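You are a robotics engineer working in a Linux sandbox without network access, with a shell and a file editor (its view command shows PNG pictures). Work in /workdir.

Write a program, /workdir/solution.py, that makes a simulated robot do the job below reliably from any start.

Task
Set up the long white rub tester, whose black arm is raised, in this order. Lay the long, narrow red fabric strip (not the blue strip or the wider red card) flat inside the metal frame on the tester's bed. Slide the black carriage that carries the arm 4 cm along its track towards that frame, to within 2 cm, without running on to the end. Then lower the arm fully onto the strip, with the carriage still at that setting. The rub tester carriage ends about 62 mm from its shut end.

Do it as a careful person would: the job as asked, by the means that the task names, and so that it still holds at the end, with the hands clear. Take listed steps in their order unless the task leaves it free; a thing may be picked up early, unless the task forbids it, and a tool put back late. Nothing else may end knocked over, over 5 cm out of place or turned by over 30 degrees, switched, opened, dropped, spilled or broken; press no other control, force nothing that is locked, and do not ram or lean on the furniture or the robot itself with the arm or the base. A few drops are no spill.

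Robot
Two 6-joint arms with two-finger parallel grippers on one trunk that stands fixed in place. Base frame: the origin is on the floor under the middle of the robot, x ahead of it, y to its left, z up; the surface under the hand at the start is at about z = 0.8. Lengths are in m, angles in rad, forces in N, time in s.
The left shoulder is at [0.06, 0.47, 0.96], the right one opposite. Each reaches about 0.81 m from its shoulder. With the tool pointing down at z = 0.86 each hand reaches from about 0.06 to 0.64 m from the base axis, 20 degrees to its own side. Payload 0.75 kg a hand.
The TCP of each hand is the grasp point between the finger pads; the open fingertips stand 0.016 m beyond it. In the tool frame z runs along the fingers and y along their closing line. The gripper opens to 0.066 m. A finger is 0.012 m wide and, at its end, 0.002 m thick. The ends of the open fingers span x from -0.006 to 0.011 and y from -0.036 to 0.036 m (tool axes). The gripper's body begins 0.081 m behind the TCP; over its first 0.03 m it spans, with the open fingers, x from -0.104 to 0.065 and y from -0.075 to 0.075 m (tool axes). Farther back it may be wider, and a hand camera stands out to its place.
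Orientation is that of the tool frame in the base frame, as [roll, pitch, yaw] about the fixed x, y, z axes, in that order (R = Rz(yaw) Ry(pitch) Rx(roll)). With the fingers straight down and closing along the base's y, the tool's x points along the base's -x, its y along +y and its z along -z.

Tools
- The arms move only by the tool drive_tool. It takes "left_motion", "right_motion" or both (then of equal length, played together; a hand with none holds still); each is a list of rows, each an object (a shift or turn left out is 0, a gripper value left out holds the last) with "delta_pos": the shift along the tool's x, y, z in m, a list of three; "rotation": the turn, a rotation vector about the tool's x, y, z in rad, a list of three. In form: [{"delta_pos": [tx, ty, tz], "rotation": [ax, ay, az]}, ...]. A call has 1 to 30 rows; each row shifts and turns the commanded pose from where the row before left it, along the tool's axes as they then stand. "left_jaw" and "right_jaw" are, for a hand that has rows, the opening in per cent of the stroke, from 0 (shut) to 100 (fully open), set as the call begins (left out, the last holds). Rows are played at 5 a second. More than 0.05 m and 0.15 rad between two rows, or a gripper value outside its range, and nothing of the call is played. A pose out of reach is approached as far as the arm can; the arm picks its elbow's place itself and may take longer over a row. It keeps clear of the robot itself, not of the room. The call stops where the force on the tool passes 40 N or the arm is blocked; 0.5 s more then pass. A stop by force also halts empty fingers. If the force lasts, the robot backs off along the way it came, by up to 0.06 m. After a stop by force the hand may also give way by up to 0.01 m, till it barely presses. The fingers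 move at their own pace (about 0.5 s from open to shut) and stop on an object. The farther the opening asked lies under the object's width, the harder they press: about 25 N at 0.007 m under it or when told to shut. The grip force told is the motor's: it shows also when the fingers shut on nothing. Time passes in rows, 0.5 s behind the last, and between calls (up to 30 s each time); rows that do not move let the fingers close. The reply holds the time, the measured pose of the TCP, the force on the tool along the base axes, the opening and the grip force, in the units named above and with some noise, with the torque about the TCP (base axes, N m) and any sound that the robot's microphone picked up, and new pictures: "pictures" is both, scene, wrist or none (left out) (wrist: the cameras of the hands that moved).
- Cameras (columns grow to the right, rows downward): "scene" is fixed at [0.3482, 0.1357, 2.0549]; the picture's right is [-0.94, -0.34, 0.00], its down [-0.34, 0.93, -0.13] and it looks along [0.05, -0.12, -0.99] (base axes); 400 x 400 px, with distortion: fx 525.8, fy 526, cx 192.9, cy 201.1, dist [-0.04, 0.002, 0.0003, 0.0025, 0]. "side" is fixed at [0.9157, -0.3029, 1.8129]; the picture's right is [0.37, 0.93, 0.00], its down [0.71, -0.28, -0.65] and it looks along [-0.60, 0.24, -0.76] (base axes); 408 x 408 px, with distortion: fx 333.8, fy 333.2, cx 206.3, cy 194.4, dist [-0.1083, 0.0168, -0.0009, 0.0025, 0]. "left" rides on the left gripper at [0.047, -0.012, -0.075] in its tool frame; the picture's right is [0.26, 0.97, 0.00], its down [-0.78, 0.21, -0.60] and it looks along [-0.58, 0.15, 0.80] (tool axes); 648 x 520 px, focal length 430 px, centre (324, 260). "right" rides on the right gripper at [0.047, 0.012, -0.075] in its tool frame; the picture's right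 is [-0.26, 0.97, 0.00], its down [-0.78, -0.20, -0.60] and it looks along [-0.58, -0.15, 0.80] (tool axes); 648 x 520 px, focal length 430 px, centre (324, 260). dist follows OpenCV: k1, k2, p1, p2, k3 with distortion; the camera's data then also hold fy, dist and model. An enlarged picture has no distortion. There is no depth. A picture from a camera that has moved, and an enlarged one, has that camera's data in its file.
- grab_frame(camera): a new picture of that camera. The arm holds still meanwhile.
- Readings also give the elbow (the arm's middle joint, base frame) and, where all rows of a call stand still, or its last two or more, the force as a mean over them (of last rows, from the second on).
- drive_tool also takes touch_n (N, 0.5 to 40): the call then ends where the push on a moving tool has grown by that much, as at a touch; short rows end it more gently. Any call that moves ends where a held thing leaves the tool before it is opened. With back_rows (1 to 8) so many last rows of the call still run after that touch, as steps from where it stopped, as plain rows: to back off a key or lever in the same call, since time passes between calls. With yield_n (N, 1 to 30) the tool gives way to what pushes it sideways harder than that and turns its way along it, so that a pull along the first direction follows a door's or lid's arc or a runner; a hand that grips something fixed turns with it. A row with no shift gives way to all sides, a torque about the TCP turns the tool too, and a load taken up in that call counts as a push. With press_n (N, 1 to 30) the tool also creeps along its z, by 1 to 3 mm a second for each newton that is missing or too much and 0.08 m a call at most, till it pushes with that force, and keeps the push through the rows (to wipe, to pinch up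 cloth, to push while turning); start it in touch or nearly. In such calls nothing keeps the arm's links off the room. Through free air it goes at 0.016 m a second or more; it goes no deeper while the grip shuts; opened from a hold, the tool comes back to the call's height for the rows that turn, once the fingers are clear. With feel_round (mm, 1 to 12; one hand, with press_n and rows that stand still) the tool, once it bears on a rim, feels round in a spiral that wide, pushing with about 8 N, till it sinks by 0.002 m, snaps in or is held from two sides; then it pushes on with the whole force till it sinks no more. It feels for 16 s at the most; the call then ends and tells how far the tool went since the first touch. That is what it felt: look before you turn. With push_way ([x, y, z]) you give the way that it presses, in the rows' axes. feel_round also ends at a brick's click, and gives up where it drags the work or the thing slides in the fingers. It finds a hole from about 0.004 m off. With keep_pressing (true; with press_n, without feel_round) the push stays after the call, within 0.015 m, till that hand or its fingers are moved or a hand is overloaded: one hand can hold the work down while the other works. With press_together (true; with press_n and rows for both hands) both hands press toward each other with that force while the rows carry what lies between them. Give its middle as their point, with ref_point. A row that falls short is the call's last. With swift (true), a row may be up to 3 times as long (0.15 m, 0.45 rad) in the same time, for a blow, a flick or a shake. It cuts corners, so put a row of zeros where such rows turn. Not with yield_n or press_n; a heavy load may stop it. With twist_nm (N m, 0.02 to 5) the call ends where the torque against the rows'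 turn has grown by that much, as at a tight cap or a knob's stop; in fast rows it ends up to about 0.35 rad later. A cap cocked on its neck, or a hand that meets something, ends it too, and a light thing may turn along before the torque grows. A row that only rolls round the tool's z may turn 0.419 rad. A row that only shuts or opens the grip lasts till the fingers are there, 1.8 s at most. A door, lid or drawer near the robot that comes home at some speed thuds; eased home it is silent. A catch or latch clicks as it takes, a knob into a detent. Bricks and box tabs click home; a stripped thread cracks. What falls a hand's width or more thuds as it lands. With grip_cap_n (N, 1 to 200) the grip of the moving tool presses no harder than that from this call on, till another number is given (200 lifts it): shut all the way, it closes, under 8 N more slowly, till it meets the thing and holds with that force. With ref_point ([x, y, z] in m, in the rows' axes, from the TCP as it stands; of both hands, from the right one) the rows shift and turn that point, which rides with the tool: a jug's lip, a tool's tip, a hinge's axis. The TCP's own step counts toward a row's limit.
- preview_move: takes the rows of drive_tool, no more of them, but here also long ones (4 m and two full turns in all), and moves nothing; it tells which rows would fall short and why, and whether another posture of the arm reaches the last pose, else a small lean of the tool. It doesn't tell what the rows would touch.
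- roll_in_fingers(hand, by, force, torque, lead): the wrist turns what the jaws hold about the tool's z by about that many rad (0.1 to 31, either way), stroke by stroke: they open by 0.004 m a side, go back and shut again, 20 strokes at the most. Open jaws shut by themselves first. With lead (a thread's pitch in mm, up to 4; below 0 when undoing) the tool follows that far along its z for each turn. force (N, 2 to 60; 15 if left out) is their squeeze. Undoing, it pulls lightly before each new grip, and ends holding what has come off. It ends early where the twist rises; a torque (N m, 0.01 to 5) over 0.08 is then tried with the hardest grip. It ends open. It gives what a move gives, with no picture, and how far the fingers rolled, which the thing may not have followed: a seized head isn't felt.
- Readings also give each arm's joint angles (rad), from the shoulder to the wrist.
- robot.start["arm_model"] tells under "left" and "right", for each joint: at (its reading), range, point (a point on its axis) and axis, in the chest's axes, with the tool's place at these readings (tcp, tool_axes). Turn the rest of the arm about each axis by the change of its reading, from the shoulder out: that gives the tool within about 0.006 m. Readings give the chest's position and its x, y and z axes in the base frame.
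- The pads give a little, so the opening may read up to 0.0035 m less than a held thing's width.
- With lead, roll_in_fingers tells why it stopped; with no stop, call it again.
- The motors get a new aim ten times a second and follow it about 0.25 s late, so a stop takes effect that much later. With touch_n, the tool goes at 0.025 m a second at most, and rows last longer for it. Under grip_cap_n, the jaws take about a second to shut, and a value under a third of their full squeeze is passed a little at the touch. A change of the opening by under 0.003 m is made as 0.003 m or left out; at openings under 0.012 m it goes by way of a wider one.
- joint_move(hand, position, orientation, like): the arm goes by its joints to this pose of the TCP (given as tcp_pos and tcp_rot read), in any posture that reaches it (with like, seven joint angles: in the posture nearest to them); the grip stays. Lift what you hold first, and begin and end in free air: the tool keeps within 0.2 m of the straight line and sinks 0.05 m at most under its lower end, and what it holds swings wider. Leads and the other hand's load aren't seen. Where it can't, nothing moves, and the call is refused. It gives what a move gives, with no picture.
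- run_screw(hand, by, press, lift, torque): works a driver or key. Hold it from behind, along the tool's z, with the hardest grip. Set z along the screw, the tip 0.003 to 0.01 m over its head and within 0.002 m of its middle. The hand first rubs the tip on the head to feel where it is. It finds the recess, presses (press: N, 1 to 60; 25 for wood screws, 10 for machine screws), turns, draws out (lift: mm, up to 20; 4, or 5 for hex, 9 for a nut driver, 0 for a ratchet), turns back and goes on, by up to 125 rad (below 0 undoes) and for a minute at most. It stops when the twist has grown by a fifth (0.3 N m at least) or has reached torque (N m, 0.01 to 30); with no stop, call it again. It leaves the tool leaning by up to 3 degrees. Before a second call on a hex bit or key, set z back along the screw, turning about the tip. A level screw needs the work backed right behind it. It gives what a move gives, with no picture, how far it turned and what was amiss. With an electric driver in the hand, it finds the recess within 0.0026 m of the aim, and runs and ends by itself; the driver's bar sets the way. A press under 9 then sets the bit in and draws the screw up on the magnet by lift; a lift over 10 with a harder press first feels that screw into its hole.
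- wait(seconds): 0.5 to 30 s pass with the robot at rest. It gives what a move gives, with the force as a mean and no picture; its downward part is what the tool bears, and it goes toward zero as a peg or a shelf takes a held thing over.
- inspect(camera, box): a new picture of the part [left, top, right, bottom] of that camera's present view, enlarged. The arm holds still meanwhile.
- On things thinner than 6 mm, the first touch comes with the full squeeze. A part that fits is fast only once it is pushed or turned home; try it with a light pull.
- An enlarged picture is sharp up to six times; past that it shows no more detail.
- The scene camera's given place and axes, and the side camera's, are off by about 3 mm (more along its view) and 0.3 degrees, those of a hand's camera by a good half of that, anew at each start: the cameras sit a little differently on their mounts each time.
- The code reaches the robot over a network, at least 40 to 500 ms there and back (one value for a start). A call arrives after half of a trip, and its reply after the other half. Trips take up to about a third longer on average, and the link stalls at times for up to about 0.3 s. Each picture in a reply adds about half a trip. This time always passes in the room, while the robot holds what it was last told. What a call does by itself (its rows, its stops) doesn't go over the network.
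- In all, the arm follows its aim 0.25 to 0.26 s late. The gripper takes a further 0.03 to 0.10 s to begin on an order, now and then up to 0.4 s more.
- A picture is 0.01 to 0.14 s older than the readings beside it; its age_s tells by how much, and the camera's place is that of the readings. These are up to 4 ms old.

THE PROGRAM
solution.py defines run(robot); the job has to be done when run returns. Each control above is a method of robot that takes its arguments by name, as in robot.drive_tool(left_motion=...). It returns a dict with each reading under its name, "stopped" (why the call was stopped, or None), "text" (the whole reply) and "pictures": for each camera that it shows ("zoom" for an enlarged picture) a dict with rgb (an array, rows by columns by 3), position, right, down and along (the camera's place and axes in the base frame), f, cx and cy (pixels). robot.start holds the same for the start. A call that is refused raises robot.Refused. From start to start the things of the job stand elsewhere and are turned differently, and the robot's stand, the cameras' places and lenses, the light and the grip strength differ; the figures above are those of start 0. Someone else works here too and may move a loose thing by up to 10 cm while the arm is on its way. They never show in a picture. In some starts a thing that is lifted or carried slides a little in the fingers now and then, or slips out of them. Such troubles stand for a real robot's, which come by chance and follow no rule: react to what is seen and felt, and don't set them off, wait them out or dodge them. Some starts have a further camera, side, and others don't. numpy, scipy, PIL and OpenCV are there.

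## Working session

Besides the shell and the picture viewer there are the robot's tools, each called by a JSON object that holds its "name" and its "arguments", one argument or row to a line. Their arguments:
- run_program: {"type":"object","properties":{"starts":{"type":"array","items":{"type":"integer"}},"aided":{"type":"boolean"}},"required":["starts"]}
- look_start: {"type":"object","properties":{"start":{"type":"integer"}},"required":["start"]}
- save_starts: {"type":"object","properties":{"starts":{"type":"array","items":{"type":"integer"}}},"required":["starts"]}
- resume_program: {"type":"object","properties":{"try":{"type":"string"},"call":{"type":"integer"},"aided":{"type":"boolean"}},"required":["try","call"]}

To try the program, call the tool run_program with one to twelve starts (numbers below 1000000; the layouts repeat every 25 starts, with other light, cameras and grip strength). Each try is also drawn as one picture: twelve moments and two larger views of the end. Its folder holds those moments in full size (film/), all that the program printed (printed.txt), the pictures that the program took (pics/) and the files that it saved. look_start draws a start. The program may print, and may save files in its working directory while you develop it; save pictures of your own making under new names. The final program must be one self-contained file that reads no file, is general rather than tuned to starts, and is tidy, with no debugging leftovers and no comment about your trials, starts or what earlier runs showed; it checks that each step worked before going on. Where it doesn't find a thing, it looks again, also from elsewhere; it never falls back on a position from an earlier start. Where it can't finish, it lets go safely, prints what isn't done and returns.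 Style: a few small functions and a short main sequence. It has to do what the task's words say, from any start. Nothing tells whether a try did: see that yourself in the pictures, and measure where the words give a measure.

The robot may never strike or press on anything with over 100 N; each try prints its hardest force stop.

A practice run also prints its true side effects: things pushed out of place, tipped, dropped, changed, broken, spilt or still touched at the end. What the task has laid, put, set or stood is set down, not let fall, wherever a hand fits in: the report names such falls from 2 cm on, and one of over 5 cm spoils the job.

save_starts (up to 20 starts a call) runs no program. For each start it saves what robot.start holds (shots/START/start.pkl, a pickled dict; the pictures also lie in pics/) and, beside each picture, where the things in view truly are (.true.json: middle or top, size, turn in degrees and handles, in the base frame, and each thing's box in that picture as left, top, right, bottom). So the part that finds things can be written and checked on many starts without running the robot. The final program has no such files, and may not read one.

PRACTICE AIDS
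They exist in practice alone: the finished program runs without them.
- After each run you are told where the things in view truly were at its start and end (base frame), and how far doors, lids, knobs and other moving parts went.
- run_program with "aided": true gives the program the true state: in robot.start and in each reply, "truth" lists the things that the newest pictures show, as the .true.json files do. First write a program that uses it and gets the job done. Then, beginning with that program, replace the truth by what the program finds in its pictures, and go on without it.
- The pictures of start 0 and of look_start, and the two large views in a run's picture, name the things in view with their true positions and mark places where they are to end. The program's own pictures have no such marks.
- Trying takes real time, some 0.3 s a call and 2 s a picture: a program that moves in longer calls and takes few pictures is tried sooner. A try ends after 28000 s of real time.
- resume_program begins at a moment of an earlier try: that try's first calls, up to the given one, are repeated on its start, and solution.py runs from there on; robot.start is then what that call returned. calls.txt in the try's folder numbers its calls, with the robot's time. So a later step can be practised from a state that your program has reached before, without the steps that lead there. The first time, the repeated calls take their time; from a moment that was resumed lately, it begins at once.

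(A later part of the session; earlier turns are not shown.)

```bash
cd /workdir && cat core.py
```

```text
"""Set up the rub tester: lay the red strip in the frame, slide the carriage, lower the arm.

Poses are 4 x 4 matrices, lengths are in metres and angles in degrees.
Tester axes: origin on the bed in the middle of the frame, x towards the carriage, z up.
Strip axes: origin in the middle of its underside, x towards its label, z up.
"""
import cv2
import numpy as np
from scipy.ndimage import gaussian_filter1d
from scipy.optimize import least_squares
from scipy.spatial.transform import Rotation

UP = np.array([0.0, 0.0, 1.0])
BENCH, BED = 0.800, 0.862               # heights above the floor
STRIP = np.array([0.160, 0.050])        # length and width
FRAME = np.array([0.166, 0.056])        # inside length and width
CLOTH_MIDDLE = -0.010                   # the label takes up one end of the strip
SHUT_REAR, HINGE_AHEAD = 0.4446, 0.017  # carriage: x of its rear face when shut, and from there to the hinge
HINGE_HEIGHT, RAISED = 0.042, 49.0
SETTING, SETTING_SLACK = 0.062, 0.020   # where the carriage is to stand, from its shut end
FINGERTIP = np.array([0.006, 0.0, 0.016])  # lowest corner of a leaning finger, in tool axes
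STROKE, WRIST, REACH = 0.066, 0.2, 0.585


class Setback(Exception):
    """A step did not work."""


# ---------------------------------------------------------------- geometry

def turn(axis, degrees):
    return Rotation.from_euler(axis, degrees, degrees=True).as_matrix()


def pose(position=(0, 0, 0), rotation=np.eye(3)):
    T = np.eye(4)
    T[:3, :3], T[:3, 3] = rotation, position
    return T


def place(T, points):
    return np.asarray(points, float) @ T[:3, :3].T + T[:3, 3]


def heading(T):
    return np.degrees(np.arctan2(T[1, 0], T[0, 0]))


def leaning(tip, yaw, lean):
    """Tool pose with the fingertips at tip, pointing down and leaning ahead along yaw."""
    return pose(tip, turn("z", yaw) @ turn("y", 180 - lean)) @ pose(-FINGERTIP)


def over_tester(tester, point, margin=0.0):
    x, y, _ = place(np.linalg.inv(tester), point)
    return -0.114 - margin < x < 0.495 + margin and -0.1 - margin < y < 0.04 + margin


# ---------------------------------------------------------------- pictures

def project(picture, points):
    ray = np.asarray(points) - picture["position"]
    depth = np.maximum(ray @ picture["along"], 1e-3)
    x, y = ray @ picture["right"] / depth, ray @ picture["down"] / depth
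    k1, k2, p1, p2, k3 = picture.get("dist", (0,) * 5)
    r = x * x + y * y
    x, y = x * k + 2 * p1 * x * y + p2 * (r + 2 * x * x), y * k + p1 * (r + 2 * y * y) + 2 * p2 * x * y
    return np.stack([picture["cx"] + picture["f"] * x, picture["cy"] + picture.get("fy", picture["f"]) * y], -1)


def sample(picture, points):
    """The colours at a grid of points; NaN where the picture ends."""
    pixels = np.float32(np.clip(project(picture, points), -9, 9999))
    return cv2.remap(np.float32(picture["rgb"]), pixels, None, cv2.INTER_LINEAR, borderValue=(np.nan,) * 3)


def patch(picture, T, xs, ys, z):
    """The picture laid flat on the plane at height z of the axes T: a row for each y."""
    x, y = np.meshgrid(xs, ys)
    return sample(picture, place(T, np.dstack([x, y, np.full_like(x, z)])))


def grab(robot, camera):
    return robot.grab_frame(camera=camera)["pictures"][camera]


def enlarge(robot, camera, picture, point, radius):
    """A new, enlarged picture of what lies within radius of a point that the camera's picture shows."""
    size = np.array(picture["rgb"].shape[1::-1])
    half = min(radius * picture["f"] / np.linalg.norm(point - picture["position"]), size.min() / 2)
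    middle = np.clip(project(picture, point), half, size - half)
    box = [int(side) for side in (*(middle - half), *(middle + half))]
    return robot.inspect(camera=camera, box=box)["pictures"]["zoom"]


def redness(rgb):
    return np.clip((rgb[..., 0] - rgb[..., 1:].max(-1)) / (rgb[..., 0] + 20), 0, 1)


# ---------------------------------------------------------------- fitting outlines
# A detector scores a colour profile that runs outwards across an edge; over 1 counts as found.

FINE = 4             # profile samples per pixel
MARGIN = 10 * FINE   # samples at each end of a profile that only feed the filters


def slope(profile, pixels):
    return np.nan_to_num(gaussian_filter1d(profile, pixels * FINE, order=1) * FINE)


def cloth_edge(rgb, step):
    return -slope(np.minimum(redness(rgb), 0.4), 1) / 0.025


def bed_edge(rgb, step):
    return -slope(rgb[:, 0], 1) / 15


def rim_edge(rgb, step):
    """The last sharp rise to the bare bed, where the rim hides its own shadow."""
    light = np.log(rgb.mean(1) + 10)
    rise = (slope(light, 0.7) - slope(light, 2.5)) / 0.01
    rise[:MARGIN] = rise[-MARGIN:] = 0
    peak = (rise > max(1, 0.4 * rise.max())) & (rise >= np.roll(rise, 1)) & (rise > np.roll(rise, -1))
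    return peak * np.arange(len(rise))


def rim_band(rgb, step):
    """The rim from above: a band between two thin dark lines."""
    blur, half = 0.0006 / step, round(0.0025 / step)
    line = gaussian_filter1d(np.log(rgb.mean(1) + 10), blur, order=2, truncate=6) * blur ** 2 / 0.005
    line = np.maximum(np.nan_to_num(line), 0)
    return np.sqrt(np.roll(line, half) * np.roll(line, -half))


def edge(detector, start, end, z, pieces):
    """An edge in short pieces (detector, middle, direction); the outside lies to its right."""
    start, end = np.array([*start, z]), np.array([*end, z])
    return [(detector, start + (end - start) * (i + 0.5) / pieces, (end - start) / pieces) for i in range(pieces)]


def rectangle(detector, x0, x1, y, z):
    corners = [(x0, -y), (x1, -y), (x1, y), (x0, y), (x0, -y)]
    return sum((edge(detector, a, b, z, n) for a, b, n in zip(corners, corners[1:], (8, 4, 8, 4))), [])


CLOTH = rectangle(cloth_edge, CLOTH_MIDDLE - 0.069, CLOTH_MIDDLE + 0.069, 0.024, 0.006)
RIM_TOP = rectangle(rim_band, -0.085, 0.085, 0.030, 0.003)
RIM_ENDS = (edge(rim_edge, (0.087, -0.028), (0.087, 0.028), 0.003, 5)
            + edge(rim_edge, (-0.083, -0.024), (-0.083, 0.024), 0.003, 5))
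RIM_SIDES = (edge(rim_edge, (-0.085, -0.032), (0.085, -0.032), 0.003, 10)
             + edge(rim_edge, (0.085, 0.032), (-0.085, 0.032), 0.003, 10))
BED_SIDES = (edge(bed_edge, (0.3, 0.039), (-0.1, 0.039), -0.004, 16)
             + edge(bed_edge, (-0.1, -0.099), (0.16, -0.099), -0.004, 13))

# Stages of a fit: which edges to look for, and how far from where they are expected.
STRIP_FIT = [(CLOTH, reach) for reach in (0.024, 0.012, 0.004, 0.002)]
FRAME_FROM_ABOVE = [(RIM_TOP, reach) for reach in (0.012, 0.004, 0.002)]
FRAME_FROM_HAND = [(BED_SIDES, 0.03), (BED_SIDES, 0.012), (BED_SIDES + RIM_ENDS, 0.025),
                   (BED_SIDES + RIM_ENDS, 0.01), (RIM_ENDS + RIM_SIDES, 0.003), (RIM_ENDS + RIM_SIDES, 0.002)]

# How far a guess may be off: turns about x, y, z in rad, then shifts along them.
FLAT = np.array([0, 0, 0.05, 0.02, 0.02, 0])
LOOSE = np.array([0.05, 0.05, 0.05, 0.012, 0.012, 0.008])
CLOSE = np.array([0.015, 0.015, 0.03, 0.005, 0.005, 0.003])


def trace(picture, T, edges, reach):
    """For each piece of edge found near its expected place: its middle, direction and line of sight."""
    found = []
    for detector, middle, piece in edges:
        out = np.cross(piece, UP) / np.linalg.norm(piece)
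        a, b, c = project(picture, place(T, [middle, middle + 0.001 * out, middle + 0.01 * piece]))
        pixels_per_mm = abs(np.linalg.det([b - a, c - a])) / (np.linalg.norm(c - a) + 1e-9)
        step = 0.001 / FINE / np.clip(pixels_per_mm, 0.1, 10)
        count = max(int(reach / step), 2 * FINE) + MARGIN
        offsets = np.arange(-count, count + 1) * step
        grid = middle + np.linspace(-0.4, 0.4, 15)[:, None, None] * piece + offsets[:, None] * out
        score = detector(sample(picture, place(T, grid)).mean(0), step)
        score[:MARGIN] = score[-MARGIN:] = 0
        if score.max() > 1:
            ray = place(T, middle + offsets[score.argmax()] * out) - picture["position"]
            found.append((middle, piece, ray / np.linalg.norm(ray)))
    return np.reshape(found, (-1, 3, 3))


def fit(picture, guess, stages, spread, needed):
    """The pose near guess whose edges match the picture; None if fewer pieces than needed do."""
    def moved(x):
        return pose(guess[:3, 3] + x[3:] * spread[3:],
                    Rotation.from_rotvec(x[:3] * spread[:3]).as_matrix() @ guess[:3, :3])

    def pixels_off(x):
        T = moved(x)
        normal = np.cross(place(T, found[:, 0]) - picture["position"], found[:, 1] @ T[:3, :3].T)
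        return np.sum(normal * found[:, 2], 1) / np.linalg.norm(normal, axis=1) * picture["f"]

    x = np.zeros(6)
    for edges, reach in stages:
        found = trace(picture, moved(x), edges, reach)
        x = least_squares(lambda x: np.r_[np.arcsinh(pixels_off(x) / (1 + 300 * reach)), 0.5 * x], x).x
    return moved(x) if np.sum(np.abs(pixels_off(x)) < 2) >= needed else None


# ---------------------------------------------------------------- finding things

def fixed_cameras(robot):
    return [camera for camera in ("scene", "side") if camera in robot.start["pictures"]]


def guess_tester(picture):
    """Best match of a long white bed with a black end, on a darker bench."""
    cell = 0.003
    xs, ys = np.arange(-0.45, 0.65, cell), np.arange(-0.35, 0.35, cell)
    x, y = np.meshgrid(np.arange(-45, 170) * cell, np.arange(-40, 21) * cell)
    white = (x > -0.114) & (x < 0.382) & (y > -0.1) & (y < 0.04)
    template = np.float32(white - white.mean())
    matches = []
    for yaw in np.arange(50, 131, 2.0):
        axes = pose((0.55, -0.1, BED), turn("z", yaw))
        light = np.nan_to_num(patch(picture, axes, xs, ys, 0).min(-1))
        _, score, _, (i, j) = cv2.minMaxLoc(cv2.matchTemplate(light, template, cv2.TM_CCORR))
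        matches.append((score, axes @ pose((xs[i] - x[0, 0], ys[j] - y[0, 0], 0))))
    return max(matches, key=lambda match: match[0])[1]


class Tester:
    """The rub tester as one fixed camera sees it."""

    def __init__(self, robot):
        self.robot = robot
        for self.camera in fixed_cameras(robot) * 2:
            self.view = grab(robot, self.camera)
            guess = guess_tester(self.view)
            self.pose = fit(self.close_up(guess[:3, 3]), guess, FRAME_FROM_ABOVE, FLAT, 17)
            if self.pose is not None:
                return
        raise Setback("the tester's frame is not to be seen")

    def close_up(self, point):
        return enlarge(self.robot, self.camera, self.view, point, 0.13)

    def carriage(self):
        """The carriage's distance from its shut end, read from where it hides the shiny rod."""
        picture = self.close_up(place(self.pose, (0.4, -0.03, 0)))
        xs = np.arange(0.472, 0.32, -0.001)
        rod = patch(picture, self.pose, xs, np.linspace(-0.036, -0.028, 9), 0.009).mean(-1).max(0)
        plate = np.median(patch(picture, self.pose, xs[:20], np.linspace(-0.07, -0.05, 9), 0))
        shine = np.median(rod[:20])
        hidden = np.convolve(rod < (shine + plate) / 2, np.ones(15), "valid") == 15
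        if not (shine > plate + 25 and hidden.any()):
            raise Setback("the carriage is not to be seen")
        x, (cx, _, cz) = xs[hidden.argmax()], place(np.linalg.inv(self.pose), picture["position"])
        return SHUT_REAR - (x - max(x - cx, 0) * 0.016 / cz)

    def holds_strip(self):
        """Whether all four corners of the red strip lie inside the frame."""
        picture = self.close_up(self.pose[:3, 3])
        for yaw in (0, 180):
            strip = fit(picture, self.pose @ pose(rotation=turn("z", yaw)), STRIP_FIT[1:], FLAT, 16)
            if strip is not None:
                corners = [(x * STRIP[0] / 2, y * STRIP[1] / 2, 0) for x in (-1, 1) for y in (-1, 1)]
                corners = place(np.linalg.inv(self.pose) @ with_label_ahead(picture, strip), corners)
                if np.all(np.abs(corners[:, :2]) < FRAME / 2 - 0.0003):
                    return True
        return False

    def arm_is_down(self):
        """Whether the black arm lies along the red strip, as far as its middle."""
        picture = self.close_up(self.pose[:3, 3])
        bar = patch(picture, self.pose, np.linspace(-0.005, 0.05, 20), np.linspace(-0.003, 0.003, 3), 0.047)
        return np.mean((redness(bar) < 0.2) & (bar.max(-1) < 140)) > 0.7


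def with_label_ahead(picture, strip):
    """The strip's pose, turned about the cloth's middle if the printed label shows at its other end."""
    def print_contrast(T):
        label = patch(picture, T, np.linspace(0.063, 0.077, 15), np.linspace(-0.009, 0.009, 19), 0.006)
        return np.nan_to_num(np.abs(np.diff(label.min(-1), axis=0))).mean()
    return max(strip, strip @ pose((2 * CLOTH_MIDDLE, 0, 0), turn("z", 180)), key=print_contrast)


def guess_strips(picture, tester):
    """Poses of the red patches of the cloth's size, on the bench or on the tester."""
    cell = 0.002
    xs, ys = np.arange(0.2, 0.8, cell), np.arange(-0.6, 0.5, cell)
    for z in (BENCH, BED):
        red = np.uint8(redness(patch(picture, pose(), xs, ys, z + 0.006)) > 0.37)
        red = cv2.morphologyEx(red, cv2.MORPH_CLOSE, np.ones((13, 13), np.uint8))
        for contour in cv2.findContours(red, cv2.RETR_EXTERNAL, cv2.CHAIN_APPROX_SIMPLE)[0]:
            (i, j), (a, b), angle = cv2.minAreaRect(contour)
            middle = (xs[0] + i * cell, ys[0] + j * cell, z)
            if (0.11 < max(a, b) * cell < 0.16 and 0.03 < min(a, b) * cell < 0.06
                    and over_tester(tester.pose, middle) == (z == BED)):
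                yield pose(middle, turn("z", angle + 90 * (b > a))) @ pose((-CLOTH_MIDDLE, 0, 0))


def find_strip(robot, hand, tester):
    """The red strip's pose, from a fixed camera or else from the hand's."""
    for camera in fixed_cameras(robot) + [hand.side]:
        if camera == hand.side:
            hand.drive(tester.pose @ leaning((-0.17, 0.17, 0.24), 0, 5))
        picture = grab(robot, camera)
        for guess in guess_strips(picture, tester):
            close = enlarge(robot, camera, picture, guess[:3, 3], 0.13)
            strip = fit(close, guess, STRIP_FIT, LOOSE if camera == hand.side else FLAT, 16)
            if strip is not None:
                return with_label_ahead(close, strip)
    raise Setback("the red strip is not to be seen")


# ---------------------------------------------------------------- moving

class Hand:
    """One arm. Rows go on from its aim, which the soft joints trail, so both are kept."""

    def __init__(self, robot, side):
        self.robot, self.side = robot, side
        self.read(robot.start)
        self.home = self.aim = self.pose
        self.shoulder = np.array(robot.start["chest position"]) + (0.06, 0.47 if side == "left" else -0.47, 0)

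    def read(self, reply):
        rotation = Rotation.from_euler("xyz", reply[self.side + "_tcp_rot"]).as_matrix()
        self.pose = pose(reply[self.side + "_tcp_pos"], rotation)
        self.width = reply[self.side + "_gripper_width"]

    def drive(self, aim, pace=0.03, opening=None):
        """Move the aim in a straight line, by pace a row; the fingers go to the opening meanwhile."""
        shift = aim[:3, 3] - self.aim[:3, 3]
        swing = Rotation.from_matrix(self.aim[:3, :3].T @ aim[:3, :3]).as_rotvec()
        n = int(np.clip(np.ceil(max(np.linalg.norm(shift) / pace, np.linalg.norm(swing) / 0.11)), 1, 28))
        axes = [self.aim[:3, :3] @ Rotation.from_rotvec(swing * i / n).as_matrix() for i in range(n)]
        rows = [{"delta_pos": (R.T @ shift / n).tolist(), "rotation": (swing / n).tolist()} for R in axes]
        order = {self.side + "_motion": rows + [{"delta_pos": [0, 0, 0]}] * 2}
        if opening is not None:
            order[self.side + "_jaw"] = 100 * opening / STROKE
        reply = self.robot.drive_tool(**order)
        self.read(reply)
        self.aim = self.pose if reply["stopped"] or "out of reach" in reply["text"] else aim
        if reply["stopped"]:
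            raise Setback(reply["stopped"])

    def settle(self, goal, tries=1, pace=0.01, lift=0.008):
        """Bring the hand itself to a goal nearby, by aiming off by the lag that it shows."""
        for _ in range(tries):
            lag = np.clip(self.aim[:3, 3] - self.pose[:3, 3], -0.012, (0.012, 0.012, lift))
            twist = Rotation.from_matrix(self.aim[:3, :3] @ self.pose[:3, :3].T).as_rotvec()
            self.drive(pose(goal[:3, 3] + lag, Rotation.from_rotvec(0.7 * twist).as_matrix() @ goal[:3, :3]), pace)
            if np.linalg.norm(goal[:3, 3] - self.pose[:3, 3]) < 0.0015:
                break

    def shift(self, by, pace=0.01):
        self.drive(pose(by) @ self.aim, pace)

    def grip(self, opening):
        self.drive(self.aim, opening=opening)

    def look(self):
        return grab(self.robot, self.side)

    def park(self):
        """Rise clear of the tester, then go back to the starting pose."""
        self.shift(UP * max(BED + 0.14 - self.aim[2, 3], 0), 0.02)
        self.drive(self.home, 0.04)


# ---------------------------------------------------------------- the strip

STAND_OFF = [(-0.09, 0, 0.09), (-0.03, 0, 0.045), (-0.005, 0, 0.018)]  # fingertips on the way in


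def plan_grip(hand, strip, tester):
    """Which way round (0 or 180) and with what lean to take the strip so that the arm reaches it."""
    def strain(plan):
        yaw, lean = plan
        axes = strip @ pose(rotation=turn("z", yaw))
        wrists = [place(axes @ leaning(tip, 0, lean), (0, 0, -WRIST)) for tip in (STAND_OFF[0], (0, 0, 0))]
        stretch = max(np.linalg.norm(wrist - hand.shoulder) for wrist in wrists)
        cramped = strip[2, 3] < BED - 0.02 and over_tester(tester.pose, place(axes, (-0.105, 0, 0)), 0.025)
        twisted = not -80 < heading(axes) < 170
        return 2 * twisted + cramped + 20 * max(stretch - REACH, 0) + lean / 100 + stretch / 10
    return min(((yaw, lean) for yaw in (0, 180) for lean in (28, 33, 38)), key=strain)


def sight_frame(hand, tester, lean):
    """The frame's pose in the hand's own readings, which differ a little from the room's."""
    frame = tester.pose
    hand.drive(frame @ leaning((-0.1, 0, 0.14), 0, lean), 0.04, STROKE)
    views = zip(STAND_OFF, (FRAME_FROM_HAND, FRAME_FROM_HAND[3:], FRAME_FROM_HAND[3:]), (LOOSE, CLOSE, CLOSE), (22, 15, 13))
    for tip, stages, spread, needed in views:
        hand.settle(frame @ leaning(tip, 0, lean), pace=0.02)
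        frame = fit(hand.look(), frame, stages, spread, needed)
        if frame is None:
            raise Setback("the hand's camera does not make out the frame")
    return frame


def held_strip(hand, expected):
    """The strip's pose in tool axes, seen between the fingers."""
    strip = None
    if abs(hand.width - STRIP[1]) < 0.006:
        strip = fit(hand.look(), hand.pose @ expected, STRIP_FIT, LOOSE, 10)
    if strip is None:
        raise Setback("the strip is not in the fingers")
    return np.linalg.inv(hand.pose) @ strip


def pick_up(hand, strip, yaw, lean):
    """Take the strip by the middle of its long sides; returns its pose in tool axes."""
    def hand_at(tip):
        return strip @ pose(rotation=turn("z", yaw)) @ leaning(tip, 0, lean)

    on_tester = strip[2, 3] > BED - 0.02
    hand.shift(UP * max(BED + 0.12 - hand.aim[2, 3], 0), 0.02)
    hand.drive(hand_at((-0.09, 0, BED + 0.12 - strip[2, 3])), 0.04, STROKE)
    for tip, spread, needed in zip(STAND_OFF, (LOOSE, CLOSE, CLOSE), (16, 12, 11)):
        hand.settle(hand_at(tip), pace=0.02)
        strip = fit(hand.look(), strip, STRIP_FIT, spread, needed)
        if strip is None:
            raise Setback("the strip is not where it was")
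    hand.settle(hand_at((-0.003, 0, 0.008)))
    hand.settle(hand_at((-0.003, 0, 0.002 if on_tester else -0.002)), 2)
    expected = np.linalg.inv(hand_at((-0.003, 0, 0)))@ strip
    hand.grip(0)
    hand.shift(UP * 0.04)
    return held_strip(hand, expected)


def lay_down(hand, frame, held):
    """Carry the held strip over the frame, lower it in and let go."""
    yaw = 0 if held[0, 0] < 0 else 180

    def hand_at(height):
        return frame @ pose(UP * height, turn("z", yaw)) @ np.linalg.inv(held)

    hand.shift(UP * max(BED + 0.07 - hand.aim[2, 3], 0), 0.015)
    hand.drive(hand_at(0.06), 0.02)
    for height in (0.035, 0.02, 0.011, 0.006):
        hand.settle(hand_at(height))
        held = held_strip(hand, held)
    hand.settle(hand_at(0.0))
    hand.grip(STRIP[1] + 0.005)
    hand.shift(UP * 0.045, 0.005)
    hand.grip(STROKE)


def lay_strip(robot, hand, tester):
    """Returns the frame's pose in the hand's readings."""
    frame, trouble = None, "it does not lie inside the frame"
    for _ in range(6):
        try:
            strip = find_strip(robot, hand, tester)
            yaw, lean = plan_grip(hand, strip, tester)
            if frame is None:
                frame = sight_frame(hand, tester, lean)
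            lay_down(hand, frame, pick_up(hand, strip, yaw, lean))
        except Setback as setback:
            trouble = setback
            print("Trying the strip again:", setback)
            hand.grip(STROKE)
        hand.park()
        if frame is not None and tester.holds_strip():
            return frame
    raise Setback(trouble)


# ---------------------------------------------------------------- the carriage and the arm

def slide_carriage(hand, tester, axes):
    """Push the carriage's rear face with shut fingers until it stands at its setting."""
    def behind(setting, back=0.0, above=0.0):
        return axes @ leaning((SHUT_REAR - setting + back, -0.005, 0.015 + above), 180, 35)

    now, pushed_to = tester.carriage(), SETTING - 0.003
    for _ in range(4):
        if now > SETTING - 0.004:
            break
        hand.drive(behind(now, 0.06, 0.09), 0.04, 0)
        hand.drive(behind(now, 0.035, 0.02), 0.02)
        hand.settle(behind(now, 0.025), 2)
        hand.settle(behind((now + pushed_to) / 2 - 0.005), pace=0.005)
        hand.settle(behind(pushed_to), pace=0.005)
        hand.drive(behind(pushed_to, 0.05, 0.05), 0.015)
        hand.drive(behind(pushed_to, 0.1, 0.18) @ pose((0, 0.16, 0)), 0.04)
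        now = tester.carriage()
        pushed_to += min(SETTING - now, 0.015)
    if abs(now - SETTING) > SETTING_SLACK - 0.005:
        raise Setback(f"the carriage stands at {now * 1000:.0f} mm")
    return now


def lower_arm(hand, tester, axes, setting):
    """Take the arm from the side, between a finger above and one below, and guide it round its hinge."""
    side_on = turn("x", 18) @ turn("z", -20) @ np.array([[1.0, 0, 0], [0, 0, -1], [0, 1, 0]])

    def on_bar(angle, back=0.0):
        hinge = pose((SHUT_REAR - HINGE_AHEAD - setting, 0, HINGE_HEIGHT), turn("y", angle))
        return axes @ hinge @ pose((-0.27, 0, 0), side_on) @ pose((0, 0, 0.007 - back))

    hand.drive(axes @ leaning((0.285, 0.15, 0.225), -90, 30), 0.04, STROKE)
    hand.drive(on_bar(RAISED, 0.11))
    hand.drive(on_bar(RAISED, 0.045), 0.02)
    hand.settle(on_bar(RAISED, 0.035), 2)
    hand.settle(on_bar(RAISED), 3)
    hand.grip(0)
    if not 0.006 < hand.width < 0.022:
        raise Setback("the fingers missed the arm")
    across = axes[:3, 1]
    for angle in (46, 42, 37, 31, 25, 18, 11, 6, 3, 1.5, 0, -1.5, -3, -4.5):
        if angle == 6:
            setting += np.clip(SETTING - tester.carriage(), -0.012, 0.012)
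        goal = on_bar(angle)
        goal[:3, 3] += across * (across @ (hand.pose[:3, 3] - goal[:3, 3]))  # the hinge allows no sideways move
        height = hand.pose[2, 3]
        hand.settle(goal, pace=0.006, lift=0.02)
        if angle < 3 and height - hand.pose[2, 3] < 0.002 and hand.pose[2, 3] > goal[2, 3] + 0.003:
            break
    resting = hand.pose
    hand.drive(pose(UP * 0.012) @ resting, opening=0.04)
    hand.settle(pose(UP * 0.004) @ resting, 4, lift=0.035)
    for _ in range(2):
        hand.shift(0.025 * across + 0.013 * UP, 0.006)
    hand.shift(0.06 * across + 0.08 * UP, 0.02)
    hand.drive(axes @ leaning((0.285, 0.15, 0.225), -90, 30), 0.04)


def run(robot):
    left, right = Hand(robot, "left"), Hand(robot, "right")
    to_do = ["lay the strip in the frame", "slide the carriage", "lower the arm"]
    try:
        tester = Tester(robot)
        frame = lay_strip(robot, right, tester)
        to_do.pop(0)
        axes = pose(np.r_[0.6 * frame[:2, 3] + 0.4 * tester.pose[:2, 3], BED], tester.pose[:3, :3])
        setting = slide_carriage(left, tester, axes)
        to_do.pop(0)
        lower_arm(left, tester, axes, setting)
        left.park()
        print(tester.holds_strip(), tester.carriage(), tester.arm_is_down())
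    except Setback as setback:
        print(f"Not done: {', '.join(to_do)} ({setback}).")
```

```bash
cd /workdir && cat devtail.py && ls && ls runs
```

```text
# ---- development recorder
import pickle, sys
_LOG = []
def _note(*a): _LOG.append(('note', a)); open('notes.txt', 'a').write(' '.join(str(x) for x in a) + '\n')
np.set_printoptions(precision=1, suppress=True, linewidth=200)
class _Proxy:
    def __init__(s, robot): s._r = robot; s.start = robot.start; s.Refused = robot.Refused
    def __getattr__(s, name):
        f = getattr(s._r, name)
        def call(**k):
            r = f(**k); _LOG.append((name, {a: b for a, b in k.items() if 'motion' not in a}, r)); return r
        return call
def _rel(A, B): return np.round((B[:3,3]-A[:3,3])*1000,1), np.round(np.degrees(Rotation.from_matrix(B[:3,:3]@A[:3,:3].T).as_rotvec()),1)
_fit = fit
def fit(picture, guess, stages, spread, needed):
    T = _fit(picture, guess, stages, spread, needed)
    U = T if T is not None else _fit(picture, guess, stages, spread, 0)
    n = len(trace(picture, U, *stages[-1]))
    _LOG.append(('fit', picture, guess, U, sys._getframe(1).f_code.co_name))
    _note('   fit', sys._getframe(1).f_code.co_name, 'OK' if T is not None else 'FAILED', n, 'at', U[:3,3]*1000, round(heading(U),1), 'moved', *_rel(guess, U))
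    return T
_drive = Hand.drive
def _d(s, aim, pace=0.03, opening=None):
    try: _drive(s, aim, pace, opening)
    finally:
        r = _LOG[-1][2]; f = sys._getframe(1); names = []
        goal = f.f_locals.get('goal', aim) if f.f_code.co_name == 'settle' else aim
        while f.f_code.co_name in ('settle', 'shift', 'grip'): f = f.f_back
        tr = r.get('truth') or []; tr = tr['things'] if isinstance(tr, dict) else tr
        _note(sum(l[0] not in ('note','fit') for l in _LOG), s.side[0], f.f_code.co_name, f.f_lineno, 't', r['t'], np.round(goal[:3,3]*1000), 'miss', *_rel(goal, s.pose), 'F', np.round(r[s.side+'_wrist_force']), 'w', round(s.width*1000,1), r['stopped'] or '',
              *[l for l in r['text'].split('\n') if 'sound' in l or 'hear' in l or 'reach' in l])
Hand.drive = _d
_carriage = Tester.carriage
def _c(s):
    v = _carriage(s); _note('   carriage', round(v*1000,1)); return v
Tester.carriage = _c
_run = run
def run(robot):
    try: _run(_Proxy(robot))
    finally: pickle.dump(_LOG, open('log.pkl', 'wb'))
an1.py
core.py
dev_base.py
devtail.py
dv.py
exp.py
hand.py
kin.py
mont.py
pics
runs
servo.py
servo2.py
shots
solution.py
start0
t1.py
t2.py
t3.py
t4.py
t5.py
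truths.py
v
vis.py
002_start1
004_start0
005_start0
006_start1
006_start12
006_start14
006_start16
006_start17
006_start21
006_start3
006_start8
007_start0
008_start0
009_start1
009_start2
009_start3
010_start1
010_start10
010_start2
010_start3
010_start4
010_start5
010_start6
010_start9
011_start0
012_start0
013_start0
014_start0
014_start1
014_start3
```

```bash
cd /workdir && cat core.py devtail.py > solution.py && python3 -c "import solution"
```

```text
(no output)
```

{"name": "run_program", "arguments": {
  "starts": [0,1]
}}

```text
start 0: the program ran to its end; ended at 245 s after 136 calls; force stops 0; side effects: none; picture: runs/015_start0/film.png
truly, at the start (base frame, m): rub specimen middle [0.39, -0.074, 0.803], turned 0.0 degrees; rub tester bed top [0.55, -0.135, 0.862], turned -90.0 degrees; rub tester carriage middle [0.558, 0.271, 0.878], slid to 0.0216 (shut 0.0, open 0.102); rub tester arm middle [0.55, 0.132, 1.066], turned to 49.2 degrees (shut -1.0, open 50.0); rub specimen middle [0.37, 0.238, 0.803], turned 90.0 degrees
truly, at the end (base frame, m): rub specimen middle [0.551, -0.136, 0.865], turned 90.0 degrees; rub tester bed top [0.55, -0.135, 0.862], turned -90.0 degrees; rub tester carriage middle [0.558, 0.224, 0.878], slid to 0.0686 (shut 0.0, open 0.102); rub tester arm middle [0.55, 0.01, 0.904], turned to -0.1 degrees (shut -1.0, open 50.0); rub specimen middle [0.37, 0.238, 0.803], turned 90.0 degrees
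truly, parts that move: rub tester carriage slides from 0 (shut) to 102 (open) mm: 21.6 at the start, 21.6 to 81.7 on the way, 68.6 at the end; rub tester arm turns from -1 (shut) to 50 (open) degrees: 49.2 at the start, -0.1 to 49.2 on the way, -0.1 at the end; rub tester crank turns from 0 (shut) to 360 (open) degrees: 55.1 at the start, 55.1 to 128.4 on the way, 111.5 at the end; eyelet press ram slides from 0 (shut) to 42 (open) mm: -0 at the start, -0 to -0 on the way, -0 at the end; needle detector sense dial turns from 0 (shut) to 60 (open) degrees: 0 at the start, 0 to 0 on the way, 0 at the end; rub tester counter zero button slides from 0 (shut) to 3 (open) mm: -0 at the start, -0 to -0 on the way, -0 at the end; needle detector power switch turns from -7 (shut) to 7 (open) degrees: -7 at the start, -7 to -7 on the way, -7 at the end; plating gauge power switch turns from -7 (shut) to 7 (open) degrees: -7 at the start, -7 to -7 on the way, -7 at the end
Trying the strip again: the hand's camera does not make out the frame
Trying the strip again: the strip is not where it was
True 0.0689712273379322 True

start 1: the program ran to its end; ended at 134 s after 82 calls; force stops 0; side effects: none; picture: runs/015_start1/film.png
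truly, at the start (base frame, m): rub specimen middle [0.352, -0.139, 0.803], turned -79.0 degrees; rub tester bed top [0.55, -0.135, 0.862], turned -90.0 degrees; rub tester carriage middle [0.558, 0.271, 0.878], slid to 0.0216 (shut 0.0, open 0.102); rub tester arm middle [0.55, 0.132, 1.066], turned to 49.2 degrees (shut -1.0, open 50.0)
truly, at the end (base frame, m): rub specimen middle [0.549, -0.134, 0.865], turned -90.0 degrees; rub tester bed top [0.55, -0.135, 0.862], turned -90.0 degrees; rub tester carriage middle [0.558, 0.228, 0.878], slid to 0.0649 (shut 0.0, open 0.102); rub tester arm middle [0.55, 0.014, 0.904], turned to -0.1 degrees (shut -1.0, open 50.0)
truly, parts that move: rub tester carriage slides from 0 (shut) to 102 (open) mm: 21.6 at the start, 21.6 to 77 on the way, 64.9 at the end; rub tester arm turns from -1 (shut) to 50 (open) degrees: 49.2 at the start, -0.1 to 49.2 on the way, -0.1 at the end; rub tester crank turns from 0 (shut) to 360 (open) degrees: 55.1 at the start, 55.1 to 121.8 on the way, 106.9 at the end; eyelet press ram slides from 0 (shut) to 42 (open) mm: -0 at the start, -0 to -0 on the way, -0 at the end; needle detector sense dial turns from 0 (shut) to 60 (open) degrees: 0 at the start, 0 to 0 on the way, 0 at the end; rub tester counter zero button slides from 0 (shut) to 3 (open) mm: -0 at the start, -0 to -0 on the way, -0 at the end; needle detector power switch turns from -7 (shut) to 7 (open) degrees: -7 at the start, -7 to -7 on the way, -7 at the end; colour meter read button slides from 0 (shut) to 3 (open) mm: -0 at the start, -0 to -0 on the way, -0 at the end
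True 0.06460173316242745 True
```

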